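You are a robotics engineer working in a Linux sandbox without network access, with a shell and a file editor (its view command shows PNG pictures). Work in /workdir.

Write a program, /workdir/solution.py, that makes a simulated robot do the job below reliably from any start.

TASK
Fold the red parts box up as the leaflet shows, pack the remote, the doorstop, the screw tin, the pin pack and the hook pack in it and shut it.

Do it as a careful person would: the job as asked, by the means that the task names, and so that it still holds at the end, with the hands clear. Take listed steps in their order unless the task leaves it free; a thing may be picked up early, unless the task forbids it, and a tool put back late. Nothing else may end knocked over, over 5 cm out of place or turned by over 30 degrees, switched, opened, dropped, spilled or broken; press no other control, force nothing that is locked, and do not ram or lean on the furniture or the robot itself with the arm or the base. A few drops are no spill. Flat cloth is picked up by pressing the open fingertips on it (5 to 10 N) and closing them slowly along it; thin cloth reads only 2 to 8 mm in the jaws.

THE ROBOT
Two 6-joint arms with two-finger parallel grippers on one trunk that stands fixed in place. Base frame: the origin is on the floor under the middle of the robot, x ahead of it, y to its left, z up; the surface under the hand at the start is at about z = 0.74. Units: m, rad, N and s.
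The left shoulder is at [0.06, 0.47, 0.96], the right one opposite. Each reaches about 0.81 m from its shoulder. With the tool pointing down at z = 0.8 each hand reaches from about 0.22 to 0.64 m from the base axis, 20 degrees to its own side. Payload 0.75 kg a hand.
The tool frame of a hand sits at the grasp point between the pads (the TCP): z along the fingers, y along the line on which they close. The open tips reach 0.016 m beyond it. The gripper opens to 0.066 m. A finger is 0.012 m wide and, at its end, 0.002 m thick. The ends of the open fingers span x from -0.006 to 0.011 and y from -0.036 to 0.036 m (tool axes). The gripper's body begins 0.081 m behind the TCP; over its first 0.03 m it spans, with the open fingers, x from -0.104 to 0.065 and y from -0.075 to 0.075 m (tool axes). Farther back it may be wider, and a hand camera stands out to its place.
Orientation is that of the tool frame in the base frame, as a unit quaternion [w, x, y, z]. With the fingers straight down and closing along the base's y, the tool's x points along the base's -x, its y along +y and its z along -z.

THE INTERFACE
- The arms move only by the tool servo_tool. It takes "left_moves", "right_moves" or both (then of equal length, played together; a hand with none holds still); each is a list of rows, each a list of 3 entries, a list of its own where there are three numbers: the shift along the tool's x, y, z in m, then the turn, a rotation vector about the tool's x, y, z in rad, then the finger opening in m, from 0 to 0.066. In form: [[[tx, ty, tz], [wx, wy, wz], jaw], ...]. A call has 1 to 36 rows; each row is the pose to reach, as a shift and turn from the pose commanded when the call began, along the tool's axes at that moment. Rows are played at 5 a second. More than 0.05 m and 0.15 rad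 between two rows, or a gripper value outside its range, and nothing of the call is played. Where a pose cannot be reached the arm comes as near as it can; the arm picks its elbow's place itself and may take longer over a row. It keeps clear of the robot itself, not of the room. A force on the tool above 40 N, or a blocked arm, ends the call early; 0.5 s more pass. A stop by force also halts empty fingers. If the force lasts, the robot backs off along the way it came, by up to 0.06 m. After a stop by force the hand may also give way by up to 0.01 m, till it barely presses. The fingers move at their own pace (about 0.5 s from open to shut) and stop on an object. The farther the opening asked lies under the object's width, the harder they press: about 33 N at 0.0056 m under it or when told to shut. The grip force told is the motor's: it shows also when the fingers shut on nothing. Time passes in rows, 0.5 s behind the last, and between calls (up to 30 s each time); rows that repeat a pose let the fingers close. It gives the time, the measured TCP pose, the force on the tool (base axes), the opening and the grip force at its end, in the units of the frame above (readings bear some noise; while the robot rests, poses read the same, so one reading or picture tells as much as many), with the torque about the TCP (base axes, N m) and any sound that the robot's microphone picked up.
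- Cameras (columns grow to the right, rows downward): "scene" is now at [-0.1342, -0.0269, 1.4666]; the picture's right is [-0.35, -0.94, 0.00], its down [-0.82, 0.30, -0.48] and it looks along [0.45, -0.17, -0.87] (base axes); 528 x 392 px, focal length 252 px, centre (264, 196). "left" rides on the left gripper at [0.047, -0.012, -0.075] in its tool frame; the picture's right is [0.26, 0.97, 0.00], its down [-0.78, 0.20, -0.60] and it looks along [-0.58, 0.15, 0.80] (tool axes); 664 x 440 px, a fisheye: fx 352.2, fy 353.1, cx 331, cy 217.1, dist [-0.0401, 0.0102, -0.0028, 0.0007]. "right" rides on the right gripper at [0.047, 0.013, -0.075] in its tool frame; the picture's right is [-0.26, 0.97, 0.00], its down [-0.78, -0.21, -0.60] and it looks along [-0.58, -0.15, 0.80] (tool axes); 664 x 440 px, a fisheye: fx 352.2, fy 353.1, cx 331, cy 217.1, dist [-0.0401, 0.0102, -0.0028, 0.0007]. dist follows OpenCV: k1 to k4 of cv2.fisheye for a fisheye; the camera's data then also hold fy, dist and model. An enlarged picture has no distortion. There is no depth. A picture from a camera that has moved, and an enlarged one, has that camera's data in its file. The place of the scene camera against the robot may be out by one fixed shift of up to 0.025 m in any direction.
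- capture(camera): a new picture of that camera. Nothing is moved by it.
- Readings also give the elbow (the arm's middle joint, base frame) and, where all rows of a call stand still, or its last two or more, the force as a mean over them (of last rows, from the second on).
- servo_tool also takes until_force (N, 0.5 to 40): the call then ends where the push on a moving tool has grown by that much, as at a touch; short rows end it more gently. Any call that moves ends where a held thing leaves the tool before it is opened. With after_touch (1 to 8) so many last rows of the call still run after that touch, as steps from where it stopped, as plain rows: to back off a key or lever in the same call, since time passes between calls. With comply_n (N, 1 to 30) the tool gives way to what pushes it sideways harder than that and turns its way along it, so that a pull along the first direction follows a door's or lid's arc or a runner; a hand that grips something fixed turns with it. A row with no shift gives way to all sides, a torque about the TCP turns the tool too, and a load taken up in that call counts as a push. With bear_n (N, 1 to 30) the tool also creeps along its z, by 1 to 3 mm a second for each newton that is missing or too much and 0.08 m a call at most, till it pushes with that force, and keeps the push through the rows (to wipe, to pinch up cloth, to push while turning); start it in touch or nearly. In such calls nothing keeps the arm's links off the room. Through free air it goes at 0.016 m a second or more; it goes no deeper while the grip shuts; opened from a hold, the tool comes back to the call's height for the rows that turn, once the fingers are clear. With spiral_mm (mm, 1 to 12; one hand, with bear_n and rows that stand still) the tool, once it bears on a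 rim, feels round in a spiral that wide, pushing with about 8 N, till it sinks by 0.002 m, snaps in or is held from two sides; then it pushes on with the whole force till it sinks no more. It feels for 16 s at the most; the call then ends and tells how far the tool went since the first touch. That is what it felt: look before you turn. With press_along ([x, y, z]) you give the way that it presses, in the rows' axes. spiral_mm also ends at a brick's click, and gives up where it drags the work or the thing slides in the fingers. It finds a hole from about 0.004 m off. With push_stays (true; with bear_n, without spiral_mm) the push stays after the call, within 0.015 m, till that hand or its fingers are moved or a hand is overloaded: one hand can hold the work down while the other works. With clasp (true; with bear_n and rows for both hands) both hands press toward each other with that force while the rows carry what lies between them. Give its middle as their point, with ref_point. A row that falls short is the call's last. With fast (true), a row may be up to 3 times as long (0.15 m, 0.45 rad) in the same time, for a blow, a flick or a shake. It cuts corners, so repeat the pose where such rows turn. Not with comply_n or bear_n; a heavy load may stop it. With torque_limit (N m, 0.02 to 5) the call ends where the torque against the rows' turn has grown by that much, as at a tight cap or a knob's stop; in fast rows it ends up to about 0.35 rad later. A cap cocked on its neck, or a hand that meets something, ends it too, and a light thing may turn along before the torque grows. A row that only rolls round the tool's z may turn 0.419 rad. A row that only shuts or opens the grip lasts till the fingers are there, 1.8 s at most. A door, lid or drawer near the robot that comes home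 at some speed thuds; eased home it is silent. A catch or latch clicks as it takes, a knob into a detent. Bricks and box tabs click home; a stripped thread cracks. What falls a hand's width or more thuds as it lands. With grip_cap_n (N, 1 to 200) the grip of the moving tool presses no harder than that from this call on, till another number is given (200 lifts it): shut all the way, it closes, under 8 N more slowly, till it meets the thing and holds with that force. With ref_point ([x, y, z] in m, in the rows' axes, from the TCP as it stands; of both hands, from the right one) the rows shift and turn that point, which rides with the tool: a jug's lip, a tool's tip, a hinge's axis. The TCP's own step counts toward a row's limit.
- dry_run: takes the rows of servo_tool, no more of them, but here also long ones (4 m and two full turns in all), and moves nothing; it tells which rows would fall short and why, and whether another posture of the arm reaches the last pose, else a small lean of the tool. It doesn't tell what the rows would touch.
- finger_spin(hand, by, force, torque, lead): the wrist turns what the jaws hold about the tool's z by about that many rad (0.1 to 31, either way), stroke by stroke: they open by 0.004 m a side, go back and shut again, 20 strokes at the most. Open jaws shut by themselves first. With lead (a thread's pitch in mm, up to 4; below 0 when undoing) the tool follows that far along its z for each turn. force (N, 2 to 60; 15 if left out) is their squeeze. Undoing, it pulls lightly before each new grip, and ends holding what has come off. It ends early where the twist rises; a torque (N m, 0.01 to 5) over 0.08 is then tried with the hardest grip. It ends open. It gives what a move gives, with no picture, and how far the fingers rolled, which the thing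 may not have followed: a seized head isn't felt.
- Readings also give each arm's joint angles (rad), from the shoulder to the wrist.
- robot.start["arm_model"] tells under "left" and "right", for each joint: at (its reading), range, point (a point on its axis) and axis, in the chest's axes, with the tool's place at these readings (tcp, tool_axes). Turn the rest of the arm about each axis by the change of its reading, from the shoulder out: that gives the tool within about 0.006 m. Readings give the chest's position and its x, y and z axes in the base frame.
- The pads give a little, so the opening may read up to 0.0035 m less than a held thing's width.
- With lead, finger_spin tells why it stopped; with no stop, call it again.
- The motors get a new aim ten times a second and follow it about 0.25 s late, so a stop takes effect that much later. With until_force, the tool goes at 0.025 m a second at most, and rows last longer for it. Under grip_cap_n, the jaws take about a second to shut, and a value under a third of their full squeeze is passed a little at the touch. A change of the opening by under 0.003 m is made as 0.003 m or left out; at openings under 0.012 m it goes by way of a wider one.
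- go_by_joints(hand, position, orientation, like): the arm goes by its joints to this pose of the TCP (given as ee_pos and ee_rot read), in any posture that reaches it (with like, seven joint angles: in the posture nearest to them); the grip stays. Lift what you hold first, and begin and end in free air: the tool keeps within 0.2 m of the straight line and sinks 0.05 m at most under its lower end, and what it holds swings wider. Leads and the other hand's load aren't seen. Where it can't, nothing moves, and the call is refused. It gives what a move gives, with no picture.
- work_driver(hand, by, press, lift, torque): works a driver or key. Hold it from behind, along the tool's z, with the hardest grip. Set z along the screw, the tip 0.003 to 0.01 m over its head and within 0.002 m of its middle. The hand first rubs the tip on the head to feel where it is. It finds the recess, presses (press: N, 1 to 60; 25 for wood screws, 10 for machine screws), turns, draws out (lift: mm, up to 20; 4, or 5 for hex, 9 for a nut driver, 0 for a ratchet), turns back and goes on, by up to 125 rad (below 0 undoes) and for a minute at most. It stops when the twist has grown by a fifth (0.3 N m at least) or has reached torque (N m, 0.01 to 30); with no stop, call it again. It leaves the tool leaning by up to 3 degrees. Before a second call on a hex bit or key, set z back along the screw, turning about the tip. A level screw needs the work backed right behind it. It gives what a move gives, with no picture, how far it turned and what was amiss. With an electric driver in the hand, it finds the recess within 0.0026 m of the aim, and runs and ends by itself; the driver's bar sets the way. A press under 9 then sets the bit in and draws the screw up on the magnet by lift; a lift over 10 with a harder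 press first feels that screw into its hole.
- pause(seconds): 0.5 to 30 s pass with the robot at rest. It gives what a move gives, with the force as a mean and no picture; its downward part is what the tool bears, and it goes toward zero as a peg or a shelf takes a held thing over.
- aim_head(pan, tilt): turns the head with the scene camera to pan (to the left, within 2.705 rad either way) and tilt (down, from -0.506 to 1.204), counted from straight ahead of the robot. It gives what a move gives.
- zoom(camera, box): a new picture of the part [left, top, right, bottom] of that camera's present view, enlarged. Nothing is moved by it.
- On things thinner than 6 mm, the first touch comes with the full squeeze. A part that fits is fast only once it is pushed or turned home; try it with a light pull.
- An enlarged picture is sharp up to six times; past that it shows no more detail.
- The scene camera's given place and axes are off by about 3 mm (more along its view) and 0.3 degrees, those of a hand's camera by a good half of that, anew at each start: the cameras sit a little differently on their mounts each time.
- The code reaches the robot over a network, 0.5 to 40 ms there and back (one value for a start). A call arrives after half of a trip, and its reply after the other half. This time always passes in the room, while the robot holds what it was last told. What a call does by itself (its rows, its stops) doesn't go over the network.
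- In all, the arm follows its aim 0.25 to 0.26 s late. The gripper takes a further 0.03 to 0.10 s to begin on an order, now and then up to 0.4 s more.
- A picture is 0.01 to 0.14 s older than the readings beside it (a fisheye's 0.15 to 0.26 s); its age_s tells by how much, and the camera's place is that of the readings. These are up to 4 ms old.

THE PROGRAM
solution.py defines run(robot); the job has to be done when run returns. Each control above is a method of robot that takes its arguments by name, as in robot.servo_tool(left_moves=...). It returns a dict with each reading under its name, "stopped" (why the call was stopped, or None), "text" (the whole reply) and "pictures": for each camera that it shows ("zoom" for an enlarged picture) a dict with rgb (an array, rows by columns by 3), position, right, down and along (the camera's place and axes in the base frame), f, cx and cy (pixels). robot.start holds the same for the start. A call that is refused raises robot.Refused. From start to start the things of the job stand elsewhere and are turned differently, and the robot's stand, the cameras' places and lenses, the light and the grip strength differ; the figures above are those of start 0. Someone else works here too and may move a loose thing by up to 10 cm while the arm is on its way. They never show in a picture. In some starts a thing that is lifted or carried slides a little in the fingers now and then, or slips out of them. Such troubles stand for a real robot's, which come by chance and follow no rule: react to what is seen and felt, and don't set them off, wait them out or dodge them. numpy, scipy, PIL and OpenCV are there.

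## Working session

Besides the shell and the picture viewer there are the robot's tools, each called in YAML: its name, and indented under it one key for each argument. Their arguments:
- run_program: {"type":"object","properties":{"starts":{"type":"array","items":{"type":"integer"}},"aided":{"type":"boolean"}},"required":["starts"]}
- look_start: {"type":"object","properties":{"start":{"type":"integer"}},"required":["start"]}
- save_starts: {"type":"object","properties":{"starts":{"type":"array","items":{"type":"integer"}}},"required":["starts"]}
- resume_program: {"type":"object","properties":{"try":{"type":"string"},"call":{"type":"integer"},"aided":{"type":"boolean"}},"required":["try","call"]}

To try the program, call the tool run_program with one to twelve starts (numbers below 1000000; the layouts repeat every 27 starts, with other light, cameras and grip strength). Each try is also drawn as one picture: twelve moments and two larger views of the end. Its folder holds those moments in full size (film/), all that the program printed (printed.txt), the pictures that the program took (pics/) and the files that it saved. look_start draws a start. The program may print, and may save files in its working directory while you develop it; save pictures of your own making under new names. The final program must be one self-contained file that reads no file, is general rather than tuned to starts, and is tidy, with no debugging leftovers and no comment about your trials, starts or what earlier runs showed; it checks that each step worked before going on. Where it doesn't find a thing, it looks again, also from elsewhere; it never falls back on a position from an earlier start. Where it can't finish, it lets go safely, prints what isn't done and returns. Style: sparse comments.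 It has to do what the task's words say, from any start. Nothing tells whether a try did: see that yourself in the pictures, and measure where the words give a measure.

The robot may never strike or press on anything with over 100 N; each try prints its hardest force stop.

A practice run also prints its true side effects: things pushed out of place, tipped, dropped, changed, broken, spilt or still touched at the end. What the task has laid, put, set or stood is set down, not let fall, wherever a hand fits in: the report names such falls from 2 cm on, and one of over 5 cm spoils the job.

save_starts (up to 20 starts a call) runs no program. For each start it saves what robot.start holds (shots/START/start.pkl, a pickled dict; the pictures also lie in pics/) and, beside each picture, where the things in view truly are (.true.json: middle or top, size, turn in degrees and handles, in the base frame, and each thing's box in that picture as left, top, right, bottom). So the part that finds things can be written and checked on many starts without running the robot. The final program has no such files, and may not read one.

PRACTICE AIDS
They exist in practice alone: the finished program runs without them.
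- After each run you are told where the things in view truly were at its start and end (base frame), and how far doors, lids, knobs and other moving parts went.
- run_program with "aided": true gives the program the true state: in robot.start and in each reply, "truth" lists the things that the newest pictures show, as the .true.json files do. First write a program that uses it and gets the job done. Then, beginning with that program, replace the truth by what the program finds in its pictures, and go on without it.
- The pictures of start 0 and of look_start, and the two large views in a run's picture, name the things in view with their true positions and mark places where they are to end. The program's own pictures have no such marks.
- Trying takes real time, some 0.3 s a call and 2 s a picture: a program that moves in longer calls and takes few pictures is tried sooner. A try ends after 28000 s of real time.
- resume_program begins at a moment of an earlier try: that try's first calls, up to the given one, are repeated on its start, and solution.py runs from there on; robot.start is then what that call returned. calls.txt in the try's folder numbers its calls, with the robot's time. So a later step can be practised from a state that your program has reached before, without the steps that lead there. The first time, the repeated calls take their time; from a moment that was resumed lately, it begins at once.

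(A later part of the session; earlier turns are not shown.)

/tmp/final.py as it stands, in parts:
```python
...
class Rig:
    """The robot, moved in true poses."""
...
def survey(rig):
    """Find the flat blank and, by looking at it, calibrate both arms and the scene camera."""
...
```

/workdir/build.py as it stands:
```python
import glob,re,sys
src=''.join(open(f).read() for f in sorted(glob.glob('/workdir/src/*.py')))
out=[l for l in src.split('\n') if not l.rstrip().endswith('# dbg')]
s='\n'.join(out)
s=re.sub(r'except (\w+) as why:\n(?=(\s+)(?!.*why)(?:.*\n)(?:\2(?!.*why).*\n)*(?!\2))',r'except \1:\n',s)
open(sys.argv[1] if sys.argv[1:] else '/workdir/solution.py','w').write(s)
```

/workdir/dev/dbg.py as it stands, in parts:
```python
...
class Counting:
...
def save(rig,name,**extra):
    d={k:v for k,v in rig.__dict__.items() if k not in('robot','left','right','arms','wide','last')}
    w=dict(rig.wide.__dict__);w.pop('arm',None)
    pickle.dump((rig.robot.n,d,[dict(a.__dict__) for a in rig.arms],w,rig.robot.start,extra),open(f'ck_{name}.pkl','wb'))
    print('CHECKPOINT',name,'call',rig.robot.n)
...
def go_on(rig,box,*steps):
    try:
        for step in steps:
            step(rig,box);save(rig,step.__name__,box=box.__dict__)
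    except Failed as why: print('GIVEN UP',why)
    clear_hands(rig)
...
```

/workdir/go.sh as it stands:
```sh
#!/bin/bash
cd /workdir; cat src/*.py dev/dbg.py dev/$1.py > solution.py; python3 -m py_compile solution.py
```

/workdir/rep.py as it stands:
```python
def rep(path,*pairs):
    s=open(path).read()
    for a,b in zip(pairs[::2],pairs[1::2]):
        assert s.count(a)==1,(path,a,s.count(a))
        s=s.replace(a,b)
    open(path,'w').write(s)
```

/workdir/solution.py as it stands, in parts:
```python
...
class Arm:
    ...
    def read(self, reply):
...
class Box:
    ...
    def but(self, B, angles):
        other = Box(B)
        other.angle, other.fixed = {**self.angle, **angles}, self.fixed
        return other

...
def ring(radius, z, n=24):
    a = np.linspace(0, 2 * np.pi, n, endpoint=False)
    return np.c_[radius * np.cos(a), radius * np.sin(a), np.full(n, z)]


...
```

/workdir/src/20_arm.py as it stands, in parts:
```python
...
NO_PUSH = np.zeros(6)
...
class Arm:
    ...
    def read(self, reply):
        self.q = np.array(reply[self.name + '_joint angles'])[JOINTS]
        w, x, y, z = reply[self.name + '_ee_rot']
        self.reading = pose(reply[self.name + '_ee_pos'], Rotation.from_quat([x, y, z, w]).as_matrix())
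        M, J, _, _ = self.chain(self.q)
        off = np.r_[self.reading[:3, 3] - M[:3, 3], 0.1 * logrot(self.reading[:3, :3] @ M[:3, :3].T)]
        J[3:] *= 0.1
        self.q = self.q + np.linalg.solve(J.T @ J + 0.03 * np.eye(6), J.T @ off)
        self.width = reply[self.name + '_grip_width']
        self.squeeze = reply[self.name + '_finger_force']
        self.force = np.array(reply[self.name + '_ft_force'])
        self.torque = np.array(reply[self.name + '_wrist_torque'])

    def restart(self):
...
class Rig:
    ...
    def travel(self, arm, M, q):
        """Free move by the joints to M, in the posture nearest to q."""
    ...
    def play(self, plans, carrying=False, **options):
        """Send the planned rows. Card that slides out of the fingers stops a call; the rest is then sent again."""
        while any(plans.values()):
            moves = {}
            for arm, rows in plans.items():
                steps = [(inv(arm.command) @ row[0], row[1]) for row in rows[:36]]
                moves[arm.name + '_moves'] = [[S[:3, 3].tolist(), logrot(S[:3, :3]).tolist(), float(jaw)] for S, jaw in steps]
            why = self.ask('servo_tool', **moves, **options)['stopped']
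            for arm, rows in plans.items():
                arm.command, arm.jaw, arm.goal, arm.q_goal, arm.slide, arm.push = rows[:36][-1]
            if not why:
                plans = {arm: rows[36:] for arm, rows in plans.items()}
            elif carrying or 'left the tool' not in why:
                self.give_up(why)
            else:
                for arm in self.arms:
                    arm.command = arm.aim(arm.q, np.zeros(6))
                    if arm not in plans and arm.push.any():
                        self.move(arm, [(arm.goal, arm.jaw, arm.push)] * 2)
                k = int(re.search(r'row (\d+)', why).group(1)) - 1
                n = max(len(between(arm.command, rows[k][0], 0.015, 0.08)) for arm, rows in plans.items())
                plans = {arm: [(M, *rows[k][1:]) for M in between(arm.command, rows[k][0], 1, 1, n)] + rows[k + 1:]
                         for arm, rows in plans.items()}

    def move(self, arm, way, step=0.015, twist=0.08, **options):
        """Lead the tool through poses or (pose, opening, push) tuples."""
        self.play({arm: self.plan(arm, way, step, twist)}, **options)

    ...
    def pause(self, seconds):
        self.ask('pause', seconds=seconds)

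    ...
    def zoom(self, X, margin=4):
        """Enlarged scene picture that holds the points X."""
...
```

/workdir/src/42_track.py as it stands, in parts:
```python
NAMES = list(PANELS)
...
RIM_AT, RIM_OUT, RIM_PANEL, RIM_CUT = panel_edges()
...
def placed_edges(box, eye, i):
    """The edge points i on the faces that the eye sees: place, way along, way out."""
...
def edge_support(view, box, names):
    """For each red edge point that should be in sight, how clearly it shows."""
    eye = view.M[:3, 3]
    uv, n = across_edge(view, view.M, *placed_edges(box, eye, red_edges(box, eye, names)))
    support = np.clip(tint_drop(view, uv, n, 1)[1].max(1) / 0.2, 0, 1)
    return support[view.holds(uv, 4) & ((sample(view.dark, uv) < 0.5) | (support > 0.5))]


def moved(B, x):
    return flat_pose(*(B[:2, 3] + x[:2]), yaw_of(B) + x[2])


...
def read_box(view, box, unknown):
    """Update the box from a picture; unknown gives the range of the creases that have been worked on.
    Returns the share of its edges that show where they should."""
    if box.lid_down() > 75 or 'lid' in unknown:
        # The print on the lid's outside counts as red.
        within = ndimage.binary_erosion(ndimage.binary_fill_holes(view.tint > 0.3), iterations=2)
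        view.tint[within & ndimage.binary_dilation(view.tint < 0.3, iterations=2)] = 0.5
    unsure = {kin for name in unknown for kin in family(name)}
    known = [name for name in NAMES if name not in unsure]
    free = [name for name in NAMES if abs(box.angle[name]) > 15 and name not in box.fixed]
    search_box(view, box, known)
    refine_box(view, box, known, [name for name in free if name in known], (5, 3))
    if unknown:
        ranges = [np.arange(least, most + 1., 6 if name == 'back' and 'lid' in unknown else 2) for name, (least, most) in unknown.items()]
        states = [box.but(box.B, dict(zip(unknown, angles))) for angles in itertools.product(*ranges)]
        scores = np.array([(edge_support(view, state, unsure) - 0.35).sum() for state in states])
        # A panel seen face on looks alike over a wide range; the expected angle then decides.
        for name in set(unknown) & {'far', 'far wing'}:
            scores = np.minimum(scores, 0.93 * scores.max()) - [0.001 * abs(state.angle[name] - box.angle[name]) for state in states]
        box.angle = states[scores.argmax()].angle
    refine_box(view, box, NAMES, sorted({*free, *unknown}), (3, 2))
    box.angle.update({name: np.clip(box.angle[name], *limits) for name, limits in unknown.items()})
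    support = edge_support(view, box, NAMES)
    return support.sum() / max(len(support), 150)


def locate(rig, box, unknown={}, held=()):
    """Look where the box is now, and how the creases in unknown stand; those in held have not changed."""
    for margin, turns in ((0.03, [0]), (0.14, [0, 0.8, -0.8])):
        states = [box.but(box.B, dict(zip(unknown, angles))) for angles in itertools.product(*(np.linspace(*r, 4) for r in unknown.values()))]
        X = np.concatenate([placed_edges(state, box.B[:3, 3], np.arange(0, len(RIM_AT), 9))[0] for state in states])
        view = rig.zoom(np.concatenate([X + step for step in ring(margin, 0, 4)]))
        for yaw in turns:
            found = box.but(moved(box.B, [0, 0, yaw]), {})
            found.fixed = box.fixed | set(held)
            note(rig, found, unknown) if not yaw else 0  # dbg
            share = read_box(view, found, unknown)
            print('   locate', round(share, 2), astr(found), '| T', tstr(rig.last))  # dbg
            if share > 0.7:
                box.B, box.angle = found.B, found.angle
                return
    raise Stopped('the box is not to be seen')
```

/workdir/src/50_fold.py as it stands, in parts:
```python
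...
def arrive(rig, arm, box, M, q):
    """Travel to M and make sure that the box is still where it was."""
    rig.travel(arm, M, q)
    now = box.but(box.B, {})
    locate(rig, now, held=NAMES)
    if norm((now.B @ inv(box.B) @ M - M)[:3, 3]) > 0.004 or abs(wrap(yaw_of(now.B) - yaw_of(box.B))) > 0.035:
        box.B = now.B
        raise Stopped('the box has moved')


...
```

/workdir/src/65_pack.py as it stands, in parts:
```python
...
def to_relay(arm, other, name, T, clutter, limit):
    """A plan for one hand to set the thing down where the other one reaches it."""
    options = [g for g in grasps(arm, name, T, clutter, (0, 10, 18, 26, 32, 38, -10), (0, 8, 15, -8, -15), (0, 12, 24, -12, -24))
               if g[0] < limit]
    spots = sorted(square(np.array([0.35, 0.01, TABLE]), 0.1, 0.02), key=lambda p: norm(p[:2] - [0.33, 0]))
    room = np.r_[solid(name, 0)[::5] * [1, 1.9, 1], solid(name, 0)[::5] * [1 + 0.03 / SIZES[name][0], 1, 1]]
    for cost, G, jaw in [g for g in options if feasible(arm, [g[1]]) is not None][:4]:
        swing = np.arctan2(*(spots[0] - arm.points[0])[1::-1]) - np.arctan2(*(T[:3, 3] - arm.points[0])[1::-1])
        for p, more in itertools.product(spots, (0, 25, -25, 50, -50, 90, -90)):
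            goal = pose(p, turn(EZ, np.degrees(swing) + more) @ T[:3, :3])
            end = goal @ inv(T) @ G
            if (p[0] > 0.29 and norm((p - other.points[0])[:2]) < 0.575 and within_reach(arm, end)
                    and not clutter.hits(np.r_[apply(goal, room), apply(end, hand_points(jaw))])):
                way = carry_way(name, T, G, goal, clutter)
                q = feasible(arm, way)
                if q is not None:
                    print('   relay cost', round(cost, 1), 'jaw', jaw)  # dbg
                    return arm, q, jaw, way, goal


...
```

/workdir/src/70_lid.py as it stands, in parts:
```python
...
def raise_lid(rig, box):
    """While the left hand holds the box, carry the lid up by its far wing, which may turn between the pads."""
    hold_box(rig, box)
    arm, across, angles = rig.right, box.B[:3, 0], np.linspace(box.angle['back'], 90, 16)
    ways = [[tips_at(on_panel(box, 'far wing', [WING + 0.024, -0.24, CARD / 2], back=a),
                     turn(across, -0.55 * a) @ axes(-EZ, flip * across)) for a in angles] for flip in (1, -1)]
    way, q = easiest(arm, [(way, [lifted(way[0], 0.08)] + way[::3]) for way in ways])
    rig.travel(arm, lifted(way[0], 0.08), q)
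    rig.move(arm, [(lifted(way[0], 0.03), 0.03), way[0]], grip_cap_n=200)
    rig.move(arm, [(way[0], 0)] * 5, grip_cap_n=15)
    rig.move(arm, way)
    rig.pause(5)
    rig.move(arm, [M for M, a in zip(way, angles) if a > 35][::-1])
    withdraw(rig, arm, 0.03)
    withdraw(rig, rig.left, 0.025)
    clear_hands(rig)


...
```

```bash
cd /workdir; cat > /tmp/ed.py <<'EOF'
import sys; sys.path.insert(0,'/workdir')
from rep import rep
rep('/workdir/src/42_track.py',
'''def moved(B, x):''','''def showing(view, box):
    """The share of the box's edges that show where they should."""
    support = edge_support(view, box, NAMES)
    return support.sum() / max(len(support), 150)


def moved(B, x):''',
'''    """Update the box from a picture; unknown gives the range of the creases that have been worked on.
    Returns the share of its edges that show where they should."""''',
'''    """Update the box from a picture; unknown gives the range of the creases that have been worked on."""''',
'''    support = edge_support(view, box, NAMES)
    return support.sum() / max(len(support), 150)


def locate(''','''    return showing(view, box)


def zoom_on(rig, box, unknown, margin):
    states = [box.but(box.B, dict(zip(unknown, angles))) for angles in itertools.product(*(np.linspace(*r, 4) for r in unknown.values()))]
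    X = np.concatenate([placed_edges(state, box.B[:3, 3], np.arange(0, len(RIM_AT), 9))[0] for state in states])
    return rig.zoom(np.concatenate([X + step for step in ring(margin, 0, 4)]))


def locate(''',
'''        states = [box.but(box.B, dict(zip(unknown, angles))) for angles in itertools.product(*(np.linspace(*r, 4) for r in unknown.values()))]
        X = np.concatenate([placed_edges(state, box.B[:3, 3], np.arange(0, len(RIM_AT), 9))[0] for state in states])
        view = rig.zoom(np.concatenate([X + step for step in ring(margin, 0, 4)]))
''','''        view = zoom_on(rig, box, unknown, margin)
''')
rep('/workdir/src/50_fold.py',
'''    rig.travel(arm, M, q)
    now = box.but(box.B, {})
''','''    rig.travel(arm, M, q)
    if showing(zoom_on(rig, box, {}, 0.03), box) > 0.72:
        return
    now = box.but(box.B, {})
''')
rep('/workdir/src/20_arm.py',
'''                        self.move(arm, [(arm.goal, arm.jaw, arm.push)] * 2)
''','''                        push, arm.push = arm.push, NO_PUSH
                        self.move(arm, [(arm.goal, arm.jaw, push)] * 2)
''')
rep('/workdir/src/70_lid.py',
'''    rig.move(arm, way)
    rig.pause(5)''','''    rig.move(arm, way, carrying=True)
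    rig.pause(5)''')
EOF
python3 /tmp/ed.py; grep -l "left the tool" runs/0[78]*/printed.txt | while read f; do grep -A3 "back wall is not up" $f | grep -c "left the tool"; done | tr '\n' ' '; python3 build.py; python3 -m py_compile solution.py; python3 -m pyflakes solution.py 2>&1 | head; grep -n "print\|why\|#" solution.py | cut -c1-150; awk 'length>140' solution.py | wc -l; wc -l solution.py
```

```text
0 0 0 0 0 0 0 0 0 0 0 0 0 0 0 0 1 0 
python3.13: No module named pyflakes
172:# Joint offsets, tool shift and turn, base shift and turn, sag under gravity.
353:        except self.robot.Refused as why:
354:            raise Stopped(str(why))
368:        why = self.ask('go_by_joints', hand=arm.name, position=aim[:3, 3].tolist(), orientation=[w, x, y, z],
371:        if why:
372:            self.give_up(why)
374:    def give_up(self, why):
377:        raise Stopped(why)
402:            why = self.ask('servo_tool', **moves, **options)['stopped']
405:            if not why:
407:            elif carrying or 'left the tool' not in why:
408:                self.give_up(why)
415:                k = int(re.search(r'row (\d+)', why).group(1)) - 1
474:# The blank's frame: origin under the middle of its floor, y toward the front wall, z up.
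871:        # The print on the lid's outside counts as red.
883:        # A panel seen face on looks alike over a wide range; the expected angle then decides.
912:# Length, width and height; a thing's frame lies under its middle, with x along its length.
1069:# Angle to which a crease is folded, and where it then comes to rest.
1451:    """Points that fill a thing's footprint, at its top or bottom."""
1843:# Where the box is kept: while it lies flat, while its front is pressed home, and after that.
1975:    except Failed as why:
1976:        print(f'Given up: {why}. Not done: {", ".join(to_do)}.')
0
1977 solution.py
```

```bash
cd /workdir; cat > dev/tools/lint.py <<'EOF'
import ast,builtins,symtable,collections,re
s=open('/workdir/solution.py').read();t=ast.parse(s)
top=symtable.symtable(s,'s','exec');G={x.get_name() for x in top.get_symbols() if x.is_assigned() or x.is_imported() or x.is_namespace()}
def walk(tb):
    for x in tb.get_symbols():
        if x.is_global() and x.is_referenced() and x.get_name() not in G and not hasattr(builtins,x.get_name()): print('UNDEFINED',x.get_name(),tb.get_name())
    for c in tb.get_children(): walk(c)
walk(top)
loads=collections.Counter(n.id for n in ast.walk(t) if isinstance(n,ast.Name) and isinstance(n.ctx,ast.Load))
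attrs=collections.Counter(n.attr for n in ast.walk(t) if isinstance(n,ast.Attribute) and isinstance(n.ctx,ast.Load))
print('unused globals',[g for g in G if not loads[g]])
print('unused attrs',{n.attr for n in ast.walk(t) if isinstance(n,ast.Attribute) and isinstance(n.ctx,ast.Store) and not attrs[n.attr]})
for c in ast.walk(t):
    if isinstance(c,ast.ClassDef): print('unused methods',c.name,[f.name for f in c.body if isinstance(f,ast.FunctionDef) and not f.name.startswith('__') and not attrs[f.name]])
    if isinstance(c,ast.FunctionDef):
        L={n.id for n in ast.walk(c) if isinstance(n,ast.Name) and isinstance(n.ctx,ast.Load)}
        S={n.id for n in ast.walk(c) if isinstance(n,ast.Name) and isinstance(n.ctx,ast.Store)}|{a.arg for a in c.args.args}
        u=S-L-{'_','self'}
        if u: print('unused locals',c.name,u)
print([l for l in s.split('\n') if re.search(r'open\(|truth|dbg|pickle',l)])
EOF
python3 dev/tools/lint.py | grep -v "\[\]$"
```

```text
unused globals ['run']
unused attrs {'torque'}
unused locals to_relay {'cost'}
```

```bash
cd /workdir; cat > /tmp/ed.py <<'EOF'
import sys; sys.path.insert(0,'/workdir')
from rep import rep
rep('/workdir/src/20_arm.py','''        self.torque = np.array(reply[self.name + '_wrist_torque'])
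''','')
rep('/workdir/src/65_pack.py','''    for cost, G, jaw in [g for g in options''','''    for _, G, jaw in [g for g in options''',
'''                    print('   relay cost', round(cost, 1), 'jaw', jaw)  # dbg
''','')
EOF
python3 /tmp/ed.py; python3 build.py; python3 -m py_compile solution.py; python3 dev/tools/lint.py | grep -v "\[\]$"; cp solution.py dev/final_v1.py
```

```text
unused globals ['run']
unused attrs set()
```

run_program:
  starts: [57,20,21,22]
  aided: false

```text
start 57: the program ran to its end; ended at 324 s after 223 calls; force stops 2, the hardest at 42 N; side effects: none; picture: runs/082_start57/film.png
truly, at the start (base frame, m): red parts box middle [0.464, -0.28, 0.741], turned -157.0 degrees; remote middle [0.345, 0.003, 0.749], turned -79.0 degrees; red parts box inside top [0.465, -0.281, 0.743], turned -157.0 degrees; doorstop middle [0.602, 0.108, 0.751], turned 44.0 degrees; screw tin middle [0.411, 0.081, 0.75], turned 95.0 degrees; pin pack middle [0.307, 0.135, 0.75], turned 117.0 degrees; hook pack middle [0.572, -0.055, 0.75], turned -132.0 degrees; red parts box front wall middle [0.418, -0.171, 0.741], turned to -0.0 degrees (shut 90.0, open 0.0); red parts box wall top middle [0.407, -0.143, 0.741], turned to -0.0 degrees (shut 90.0, open 0.0); red parts box right front ear middle [0.301, -0.221, 0.741], turned to -0.0 degrees (shut 90.0, open 0.0); red parts box inner wall middle [0.396, -0.116, 0.741], turned to -0.0 degrees (shut 90.0, open 0.0); red parts box right side middle [0.346, -0.329, 0.741], turned to 0.0 degrees (shut 90.0, open 0.0); top hub middle [0.33, 0.24, 0.756], turned 90.0 degrees; red parts box left front ear middle [0.537, -0.122, 0.741], turned to -0.0 degrees (shut 90.0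, open 0.0); red parts box left side middle [0.582, -0.23, 0.741], turned to 0.0 degrees (shut 90.0, open 0.0); red parts box back wall middle [0.51, -0.389, 0.741], turned to -0.0 degrees (shut 90.0, open 0.0)
truly, at the end (base frame, m): red parts box middle [0.365, -0.253, 0.742], turned 180.0 degrees; remote middle [0.345, 0.003, 0.749], turned -79.0 degrees; red parts box inside top [0.365, -0.254, 0.743], turned 180.0 degrees; doorstop middle [0.602, 0.108, 0.751], turned 44.0 degrees; screw tin middle [0.411, 0.081, 0.75], turned 95.0 degrees; pin pack middle [0.307, 0.135, 0.75], turned 117.0 degrees; hook pack middle [0.572, -0.055, 0.75], turned -132.0 degrees; worn brake middle [0.33, 0.425, 0.756], turned 90.0 degrees; red parts box lid flap middle [0.364, -0.592, 0.742], turned to 0.0 degrees (shut 90.0, open 0.0); tension knob middle [0.33, 0.33, 0.752], turned 90.0 degrees; red parts box right lid wing middle [0.246, -0.487, 0.742], turned to 0.0 degrees (shut 90.0, open 0.0); red parts box lid middle [0.364, -0.484, 0.741], turned to -0.0 degrees (shut 90.0, open 0.0); top hub middle [0.33, 0.24, 0.756], turned 90.0 degrees; red parts box right back ear middle [0.259, -0.37, 0.768], turned to 0.3 degrees (shut 90.0, open 0.0); red parts box left lid wing middle [0.482, -0.488, 0.742], turned to 0.3 degrees (shut 90.0, open 0.0); film dispenser stand middle [0.455, 0.375, 0.817], turned -90.0 degrees
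truly, parts that move: red parts box front wall turns from 90 (shut) to 0 (open) degrees: -0 at the start, -0 to 0.3 on the way, 0.1 at the end; red parts box wall top turns from 90 (shut) to 0 (open) degrees: -0 at the start, -0 to -0 on the way, 0 at the end; red parts box right front ear turns from 90 (shut) to 0 (open) degrees: -0 at the start, -11.4 to 0.3 on the way, 0.3 at the end; red parts box inner wall turns from 90 (shut) to 0 (open) degrees: -0 at the start, -0 to -0 on the way, 0 at the end; red parts box right side turns from 90 (shut) to 0 (open) degrees: 0 at the start, 0 to 140.1 on the way, 80.6 at the end; red parts box left front ear turns from 90 (shut) to 0 (open) degrees: -0 at the start, -0 to 0.1 on the way, 0.1 at the end; red parts box left side turns from 90 (shut) to 0 (open) degrees: 0 at the start, 0 to 63.2 on the way, 29.7 at the end; red parts box back wall turns from 90 (shut) to 0 (open) degrees: -0 at the start, -0.4 to 0.1 on the way, -0 at the end
Given up: the box is not in place. Not done: fold the sides up, fold the ears in, lock the front wall, fold the wings and the flap, pack the things, shut the lid.

start 20: the program ran to its end; ended at 1404 s after 830 calls; force stops 0; side effects: none; picture: runs/082_start20/film.png
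truly, at the start (base frame, m): red parts box middle [0.432, -0.237, 0.741], turned 168.0 degrees; remote middle [0.375, 0.052, 0.749], turned -97.0 degrees; red parts box inside top [0.432, -0.239, 0.743], turned 168.0 degrees; doorstop middle [0.538, 0.093, 0.751], turned 160.0 degrees; screw tin middle [0.381, 0.153, 0.75], turned 54.0 degrees; pin pack middle [0.586, 0.01, 0.75], turned 3.0 degrees; hook pack middle [0.637, 0.236, 0.75], turned -77.0 degrees; red parts box right side middle [0.307, -0.211, 0.741], turned to 0.0 degrees (shut 90.0, open 0.0); red parts box right front ear middle [0.331, -0.096, 0.741], turned to -0.0 degrees (shut 90.0, open 0.0); red parts box front wall middle [0.456, -0.122, 0.741], turned to -0.0 degrees (shut 90.0, open 0.0); red parts box wall top middle [0.462, -0.092, 0.741], turned to -0.0 degrees (shut 90.0, open 0.0); red parts box inner wall middle [0.468, -0.064, 0.741], turned to -0.0 degrees (shut 90.0, open 0.0); top hub middle [0.33, 0.29, 0.756], turned 90.0 degrees; red parts box right back ear middle [0.283, -0.326, 0.741], turned to 0.0 degrees (shut 90.0, open 0.0); red parts box back wall middle [0.408, -0.353, 0.741], turned to -0.0 degrees (shut 90.0, open 0.0); red parts box left side middle [0.558, -0.264, 0.741], turned to 0.0 degrees (shut 90.0, open 0.0)
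truly, at the end (base frame, m): red parts box inside top [0.395, -0.181, 0.743], turned -180.0 degrees; hook pack middle [0.342, -0.219, 0.753], turned 180.0 degrees; tension knob middle [0.33, 0.38, 0.752], turned 90.0 degrees; worn brake middle [0.33, 0.475, 0.756], turned 90.0 degrees; top hub middle [0.33, 0.29, 0.756], turned 90.0 degrees; film dispenser stand middle [0.455, 0.425, 0.817], turned -90.0 degrees; new brake middle [0.44, 0.29, 0.756], turned 90.0 degrees; narrow film roll middle [0.54, 0.29, 0.79], turned 90.0 degrees; scrap tray middle [0.48, 0.578, 0.754], turned -90.0 degrees
truly, parts that move: red parts box right side turns from 90 (shut) to 0 (open) degrees: 0 at the start, 0 to 144.8 on the way, 88.6 at the end; red parts box right front ear turns from 90 (shut) to 0 (open) degrees: -0 at the start, -23.7 to 155.3 on the way, 89.6 at the end; red parts box front wall turns from 90 (shut) to 0 (open) degrees: -0 at the start, -0.8 to 91.2 on the way, 89.6 at the end; red parts box wall top turns from 90 (shut) to 0 (open) degrees: -0 at the start, -0.2 to 79.8 on the way, 78.3 at the end; red parts box inner wall turns from 90 (shut) to 0 (open) degrees: -0 at the start, -0 to 154.8 on the way, 100.8 at the end; red parts box right back ear turns from 90 (shut) to 0 (open) degrees: 0 at the start, -23.6 to 154.9 on the way, 90.8 at the end; red parts box back wall turns from 90 (shut) to 0 (open) degrees: -0 at the start, -1 to 90.5 on the way, 89.7 at the end; red parts box left side turns from 90 (shut) to 0 (open) degrees: 0 at the start, 0 to 141.4 on the way, 89.4 at the end

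start 21: the program ran to its end; ended at 1431 s after 893 calls; force stops 2, the hardest at 44 N; side effects: none; picture: runs/082_start21/film.png
truly, at the start (base frame, m): red parts box middle [0.4, -0.271, 0.741], turned 174.0 degrees; remote middle [0.357, 0.027, 0.749], turned -94.0 degrees; red parts box inside top [0.4, -0.273, 0.743], turned 174.0 degrees; doorstop middle [0.305, 0.125, 0.751], turned 119.0 degrees; screw tin middle [0.403, 0.105, 0.75], turned 138.0 degrees; pin pack middle [0.501, -0.017, 0.75], turned -98.0 degrees; hook pack middle [0.628, 0.109, 0.75], turned 27.0 degrees; red parts box front wall middle [0.412, -0.153, 0.741], turned to -0.0 degrees (shut 90.0, open 0.0); red parts box wall top middle [0.415, -0.124, 0.741], turned to -0.0 degrees (shut 90.0, open 0.0); red parts box right front ear middle [0.285, -0.141, 0.741], turned to -0.0 degrees (shut 90.0, open 0.0); red parts box right side middle [0.273, -0.258, 0.741], turned to 0.0 degrees (shut 90.0, open 0.0); red parts box inner wall middle [0.418, -0.094, 0.741], turned to -0.0 degrees (shut 90.0, open 0.0); red parts box left front ear middle [0.54, -0.167, 0.741], turned to -0.0 degrees (shut 90.0, open 0.0); red parts box left side middle [0.528, -0.284, 0.741], turned to 0.0 degrees (shut 90.0, open 0.0); red parts box back wall middle [0.389, -0.389, 0.741], turned to -0.0 degrees (shut 90.0, open 0.0); top hub middle [0.33, 0.24, 0.756], turned 90.0 degrees
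truly, at the end (base frame, m): red parts box middle [0.386, -0.177, 0.741], turned 180.0 degrees; red parts box inside top [0.386, -0.179, 0.743], turned 180.0 degrees; hook pack middle [0.331, -0.219, 0.753], turned -1.0 degrees; worn brake middle [0.33, 0.425, 0.756], turned 90.0 degrees; tension knob middle [0.33, 0.33, 0.752], turned 90.0 degrees; top hub middle [0.33, 0.24, 0.756], turned 90.0 degrees; film dispenser stand middle [0.455, 0.375, 0.817], turned -90.0 degrees; new brake middle [0.44, 0.24, 0.756], turned 90.0 degrees; scrap tray middle [0.48, 0.528, 0.754], turned -90.0 degrees
truly, parts that move: red parts box front wall turns from 90 (shut) to 0 (open) degrees: -0 at the start, -2.2 to 92.3 on the way, 89.6 at the end; red parts box wall top turns from 90 (shut) to 0 (open) degrees: -0 at the start, -0.2 to 81.5 on the way, 80.1 at the end; red parts box right front ear turns from 90 (shut) to 0 (open) degrees: -0 at the start, -11 to 155.5 on the way, 89.6 at the end; red parts box right side turns from 90 (shut) to 0 (open) degrees: 0 at the start, 0 to 139.9 on the way, 88.7 at the end; red parts box inner wall turns from 90 (shut) to 0 (open) degrees: -0 at the start, -0 to 155.2 on the way, 99.1 at the end; red parts box left front ear turns from 90 (shut) to 0 (open) degrees: -0 at the start, -10.6 to 149.8 on the way, 89.6 at the end; red parts box left side turns from 90 (shut) to 0 (open) degrees: 0 at the start, 0 to 139.7 on the way, 89.4 at the end; red parts box back wall turns from 90 (shut) to 0 (open) degrees: -0 at the start, -0.9 to 90.4 on the way, 89.2 at the end

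start 22: the program ran to its end; ended at 1481 s after 898 calls; force stops 2, the hardest at 56 N; side effects: none; picture: runs/082_start22/film.png
truly, at the start (base frame, m): red parts box middle [0.433, -0.185, 0.741], turned 156.0 degrees; remote middle [0.425, 0.116, 0.749], turned 88.0 degrees; red parts box inside top [0.432, -0.186, 0.743], turned 156.0 degrees; doorstop middle [0.339, 0.243, 0.751], turned 90.0 degrees; screw tin middle [0.306, 0.022, 0.75], turned 167.0 degrees; pin pack middle [0.583, 0.167, 0.75], turned 124.0 degrees; hook pack middle [0.489, 0.243, 0.75], turned 145.0 degrees; red parts box right side middle [0.316, -0.132, 0.741], turned to 0.0 degrees (shut 90.0, open 0.0); red parts box right front ear middle [0.365, -0.025, 0.741], turned to -0.0 degrees (shut 90.0, open 0.0); red parts box right back ear middle [0.268, -0.239, 0.741], turned to 0.0 degrees (shut 90.0, open 0.0); red parts box front wall middle [0.482, -0.077, 0.741], turned to -0.0 degrees (shut 90.0, open 0.0); red parts box back wall middle [0.384, -0.293, 0.741], turned to -0.0 degrees (shut 90.0, open 0.0); red parts box wall top middle [0.494, -0.05, 0.741], turned to -0.0 degrees (shut 90.0, open 0.0); red parts box inner wall middle [0.506, -0.023, 0.741], turned to -0.0 degrees (shut 90.0, open 0.0); top hub middle [0.28, 0.34, 0.756], turned 90.0 degrees; new brake middle [0.39, 0.34, 0.756], turned 90.0 degrees
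truly, at the end (base frame, m): red parts box middle [0.38, -0.17, 0.741], turned -179.0 degrees; red parts box inside top [0.38, -0.172, 0.743], turned -179.0 degrees; hook pack middle [0.327, -0.213, 0.753], turned -179.0 degrees; tension knob middle [0.28, 0.43, 0.752], turned 90.0 degrees; top hub middle [0.28, 0.34, 0.756], turned 90.0 degrees; worn brake middle [0.28, 0.525, 0.756], turned 90.0 degrees; new brake middle [0.39, 0.34, 0.756], turned 90.0 degrees; film dispenser stand middle [0.405, 0.475, 0.817], turned -90.0 degrees; narrow film roll middle [0.49, 0.34, 0.79], turned 90.0 degrees; scrap tray middle [0.43, 0.628, 0.754], turned -90.0 degrees
truly, parts that move: red parts box right side turns from 90 (shut) to 0 (open) degrees: 0 at the start, 0 to 139.3 on the way, 88.7 at the end; red parts box right front ear turns from 90 (shut) to 0 (open) degrees: -0 at the start, -9.7 to 155.4 on the way, 89.6 at the end; red parts box right back ear turns from 90 (shut) to 0 (open) degrees: 0 at the start, -9.6 to 154.8 on the way, 91.1 at the end; red parts box front wall turns from 90 (shut) to 0 (open) degrees: -0 at the start, -2 to 92.5 on the way, 89.5 at the end; red parts box back wall turns from 90 (shut) to 0 (open) degrees: -0 at the start, -0.9 to 90.4 on the way, 90.1 at the end; red parts box wall top turns from 90 (shut) to 0 (open) degrees: -0 at the start, -0.2 to 82.4 on the way, 81 at the end; red parts box inner wall turns from 90 (shut) to 0 (open) degrees: -0 at the start, -0 to 154.9 on the way, 98.1 at the end; red parts box lid flap turns from 90 (shut) to 0 (open) degrees: 0 at the start, 0 to 118 on the way, 86.3 at the end
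```

```bash
cd /workdir; cat > ends.py <<'EOF'
# per try: the packed box before shutting, and the last enlarged picture
import sys,glob,cv2,numpy as np
cols=[]
for d in sorted(p for a in sys.argv[1:] for p in glob.glob(f'/workdir/runs/{a}*')):
    num=lambda f:int(f.split('/')[-1].split('_')[0])
    zs=sorted(glob.glob(d+'/pics/*_zoom.png'),key=num);hs=sorted(glob.glob(d+'/pics/*_right.png'),key=num)
    hs=[h for h in hs if num(h)<num(zs[-1])];after=[z for z in zs if num(z)>num(hs[-1])]
    ims=[cv2.resize(cv2.imread(f),(352,261),interpolation=cv2.INTER_AREA) for f in (after[0],zs[-1])]
    cv2.putText(ims[0],d.split('/')[-1],(4,18),0,.6,(0,255,255),2);cols.append(np.vstack(ims))
cv2.imwrite('/tmp/m.png',np.hstack(cols))
EOF
python3 ends.py 082; ./go.sh full
```

```text
(no output)
```

View /tmp/m.png

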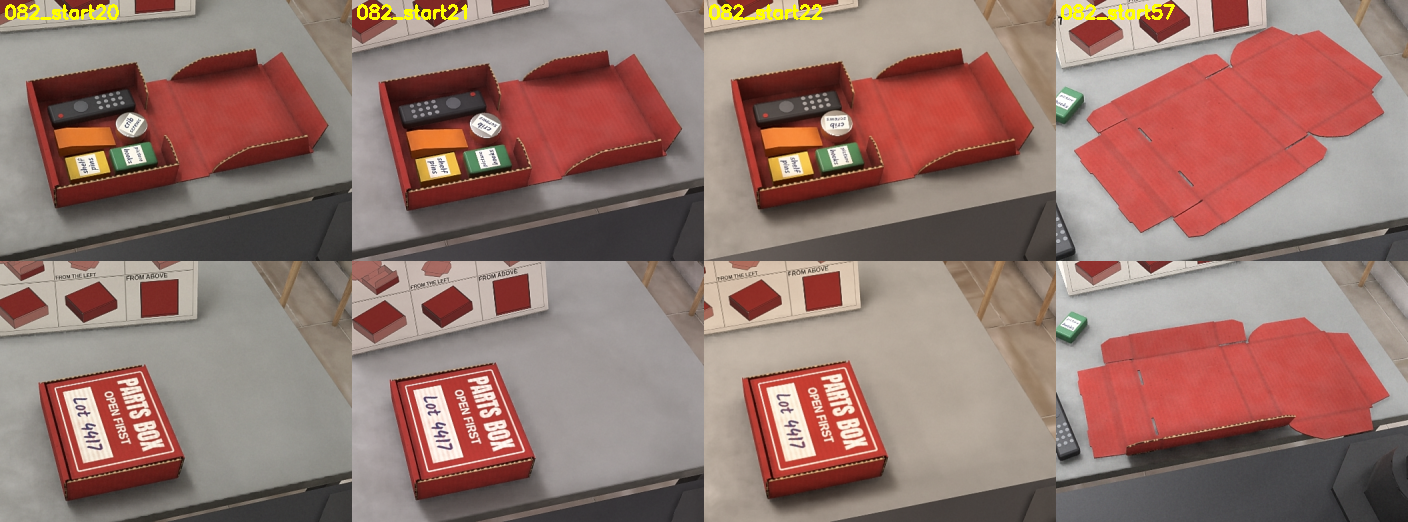

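```bash
cd /workdir; tail -75 runs/082_start57/calls.txt | awk '{printf "%s:%s:%s ", $1,int($2),substr($4,1,4)}'; ls runs/082_start57/pics | tail -4
```

```text
149:210:serv 150:210:serv 151:211:serv 152:212:serv 153:213:serv 154:215:serv 155:219:serv 156:222:serv 157:223:serv 158:225:serv 159:227:go_b 160:227:zoom 161:229:go_b 162:229:zoom 163:231:serv 164:232:serv 165:232:serv 166:233:serv 167:234:serv 168:236:serv 169:237:serv 170:239:go_b 171:239:zoom 172:242:go_b 173:242:zoom 174:244:serv 175:244:serv 176:245:serv 177:246:serv 178:247:serv 179:249:serv 180:253:serv 181:255:serv 182:257:serv 183:259:serv 184:261:go_b 185:261:zoom 186:263:go_b 187:263:zoom 188:265:serv 189:266:serv 190:267:serv 191:269:serv 192:273:serv 193:276:serv 194:277:serv 195:279:serv 196:281:go_b 197:281:zoom 198:283:go_b 199:283:zoom 200:285:serv 201:286:serv 202:287:serv 203:288:serv 204:289:serv 205:290:serv 206:295:serv 207:298:serv 208:299:serv 209:303:serv 210:306:serv 211:308:serv 212:312:serv 213:315:serv 214:316:serv 215:318:serv 216:320:serv 217:321:go_b 218:322:zoom 219:323:go_b 220:323:zoom 221:323:zoom 222:324:zoom 223:324:zoom 258_zoom.json
258_zoom.png
259_zoom.json
259_zoom.png
```

```bash
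cd /workdir; cat > dev/e36.py <<'EOF'


def run(robot):
    rig=Rig(Counting(robot));box=survey(rig);save(rig,'survey',box=box.__dict__)
    go_on(rig,box,raise_sides);print('\n'*1500)
EOF
./go.sh e36
```

```text
(no output)
```

run_program:
  starts: [57]
  aided: true

```text
start 57: the program ran to its end; ended at 283 s after 182 calls; force stops 0; side effects: none; picture: runs/083_start57/film.png
truly, at the start (base frame, m): red parts box middle [0.464, -0.28, 0.741], turned -157.0 degrees; remote middle [0.345, 0.003, 0.749], turned -79.0 degrees; red parts box inside top [0.465, -0.281, 0.743], turned -157.0 degrees; doorstop middle [0.602, 0.108, 0.751], turned 44.0 degrees; screw tin middle [0.411, 0.081, 0.75], turned 95.0 degrees; pin pack middle [0.307, 0.135, 0.75], turned 117.0 degrees; hook pack middle [0.572, -0.055, 0.75], turned -132.0 degrees; red parts box front wall middle [0.418, -0.171, 0.741], turned to -0.0 degrees (shut 90.0, open 0.0); red parts box wall top middle [0.407, -0.143, 0.741], turned to -0.0 degrees (shut 90.0, open 0.0); red parts box right front ear middle [0.301, -0.221, 0.741], turned to -0.0 degrees (shut 90.0, open 0.0); red parts box inner wall middle [0.396, -0.116, 0.741], turned to -0.0 degrees (shut 90.0, open 0.0); red parts box right side middle [0.346, -0.329, 0.741], turned to 0.0 degrees (shut 90.0, open 0.0); top hub middle [0.33, 0.24, 0.756], turned 90.0 degrees; red parts box left front ear middle [0.537, -0.122, 0.741], turned to -0.0 degrees (shut 90.0, open 0.0); red parts box left side middle [0.582, -0.23, 0.741], turned to 0.0 degrees (shut 90.0, open 0.0); red parts box back wall middle [0.51, -0.389, 0.741], turned to -0.0 degrees (shut 90.0, open 0.0)
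truly, at the end (base frame, m): red parts box middle [0.382, -0.251, 0.742], turned -179.0 degrees; remote middle [0.345, 0.003, 0.749], turned -79.0 degrees; red parts box inside top [0.382, -0.252, 0.743], turned -179.0 degrees; doorstop middle [0.602, 0.108, 0.751], turned 44.0 degrees; screw tin middle [0.411, 0.081, 0.75], turned 95.0 degrees; pin pack middle [0.307, 0.135, 0.75], turned 117.0 degrees; hook pack middle [0.574, -0.054, 0.75], turned -128.0 degrees; worn brake middle [0.33, 0.425, 0.756], turned 90.0 degrees; red parts box lid flap middle [0.386, -0.59, 0.742], turned to 0.0 degrees (shut 90.0, open 0.0); tension knob middle [0.33, 0.33, 0.752], turned 90.0 degrees; red parts box right lid wing middle [0.267, -0.487, 0.742], turned to 0.0 degrees (shut 90.0, open 0.0); red parts box lid middle [0.385, -0.482, 0.742], turned to -0.0 degrees (shut 90.0, open 0.0); top hub middle [0.33, 0.24, 0.756], turned 90.0 degrees; red parts box right back ear middle [0.278, -0.369, 0.768], turned to 0.0 degrees (shut 90.0, open 0.0); film dispenser stand middle [0.455, 0.375, 0.817], turned -90.0 degrees; red parts box left lid wing middle [0.503, -0.484, 0.742], turned to 0.0 degrees (shut 90.0, open 0.0)
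truly, parts that move: red parts box front wall turns from 90 (shut) to 0 (open) degrees: -0 at the start, -0 to 0.1 on the way, 0 at the end; red parts box wall top turns from 90 (shut) to 0 (open) degrees: -0 at the start, -0 to -0 on the way, -0 at the end; red parts box right front ear turns from 90 (shut) to 0 (open) degrees: -0 at the start, -15 to -0 on the way, -0 at the end; red parts box inner wall turns from 90 (shut) to 0 (open) degrees: -0 at the start, -0 to -0 on the way, -0 at the end; red parts box right side turns from 90 (shut) to 0 (open) degrees: 0 at the start, 0 to 141.9 on the way, 81.6 at the end; red parts box left front ear turns from 90 (shut) to 0 (open) degrees: -0 at the start, -10.4 to 0.2 on the way, 0.2 at the end; red parts box left side turns from 90 (shut) to 0 (open) degrees: 0 at the start, 0 to 139.4 on the way, 80.5 at the end; red parts box back wall turns from 90 (shut) to 0 (open) degrees: -0 at the start, -0.1 to -0 on the way, 0 at the end
z 19.6 w 0.0437 6.0 | [0.385, -0.251, 0.741] 0/0 far=30 near=82
want 115/40/0.0149     anchor [ -0.2 -14.7   1.4] rot [-0.7 -0.1  0.3] Fz 28.9 w 0.0155 8.5 | [0.384, -0.251, 0.741] 0/0 far=108 near=82
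left                   anchor [  2.6 -10.5 117.6] rot [-0.6 -0.1 -0.2] Fz -5.9 w 0.0456 0.1 | [0.385, -0.251, 0.742] 1/0 far=55 near=82
   locate 0.99 [ 0.383 -0.255] 0.1 near=81 far=56 | T [0.385, -0.251, 0.742] 1/0 
STEP the far is not up 2 t=257
flip -1 0
touch                  anchor [ -1.  -34.6   2. ] rot [-0.4  0.1  0.6] Fz 25.3 w 0.0654 0.0 | [0.385, -0.251, 0.741] 1/0 far=55 near=82
want 138/40/0.0187     anchor [ -1.3 -32.5   1.7] rot [-0.2 -0.1  0.4] Fz 23.5 w 0.0183 2.6 | [0.385, -0.251, 0.741] 1/0 far=139 fbe=-10 ffe=-10 near=82
left                   anchor [ -1.5 -33.6 121.5] rot [-0.2  0.2  0.2] Fz -5.7 w 0.0648 0.1 | [0.382, -0.251, 0.742] 1/0 far=80 near=82
   locate 0.99 [ 0.38  -0.255] 0.1 near=81 far=80 | T [0.382, -0.251, 0.742] 1/0 
CHECKPOINT raise_sides call 181
```

```bash
cd /workdir && ls && wc -l src/* && cat go.sh && ls runs | tail -12
```

```text
__pycache__
build.py
dev
ends.py
go.sh
last.sh
mont.py
pics
rect.py
rep.py
runs
shots
solution.py
src
src_v1
start0
sumry.py
  164 src/10_geom.py
  308 src/20_arm.py
  116 src/30_blank.py
   83 src/35_survey.py
   59 src/40_box.py
  184 src/42_track.py
  155 src/44_items.py
  284 src/50_fold.py
   92 src/60_front.py
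  295 src/65_pack.py
  130 src/70_lid.py
  145 src/80_job.py
 2015 total
#!/bin/bash
cd /workdir; cat src/*.py dev/dbg.py dev/$1.py > solution.py; python3 -m py_compile solution.py
079_start32
079_start35
080_start30
081_start38
081_start41
081_start43
081_start44
082_start20
082_start21
082_start22
082_start57
083_start57
```

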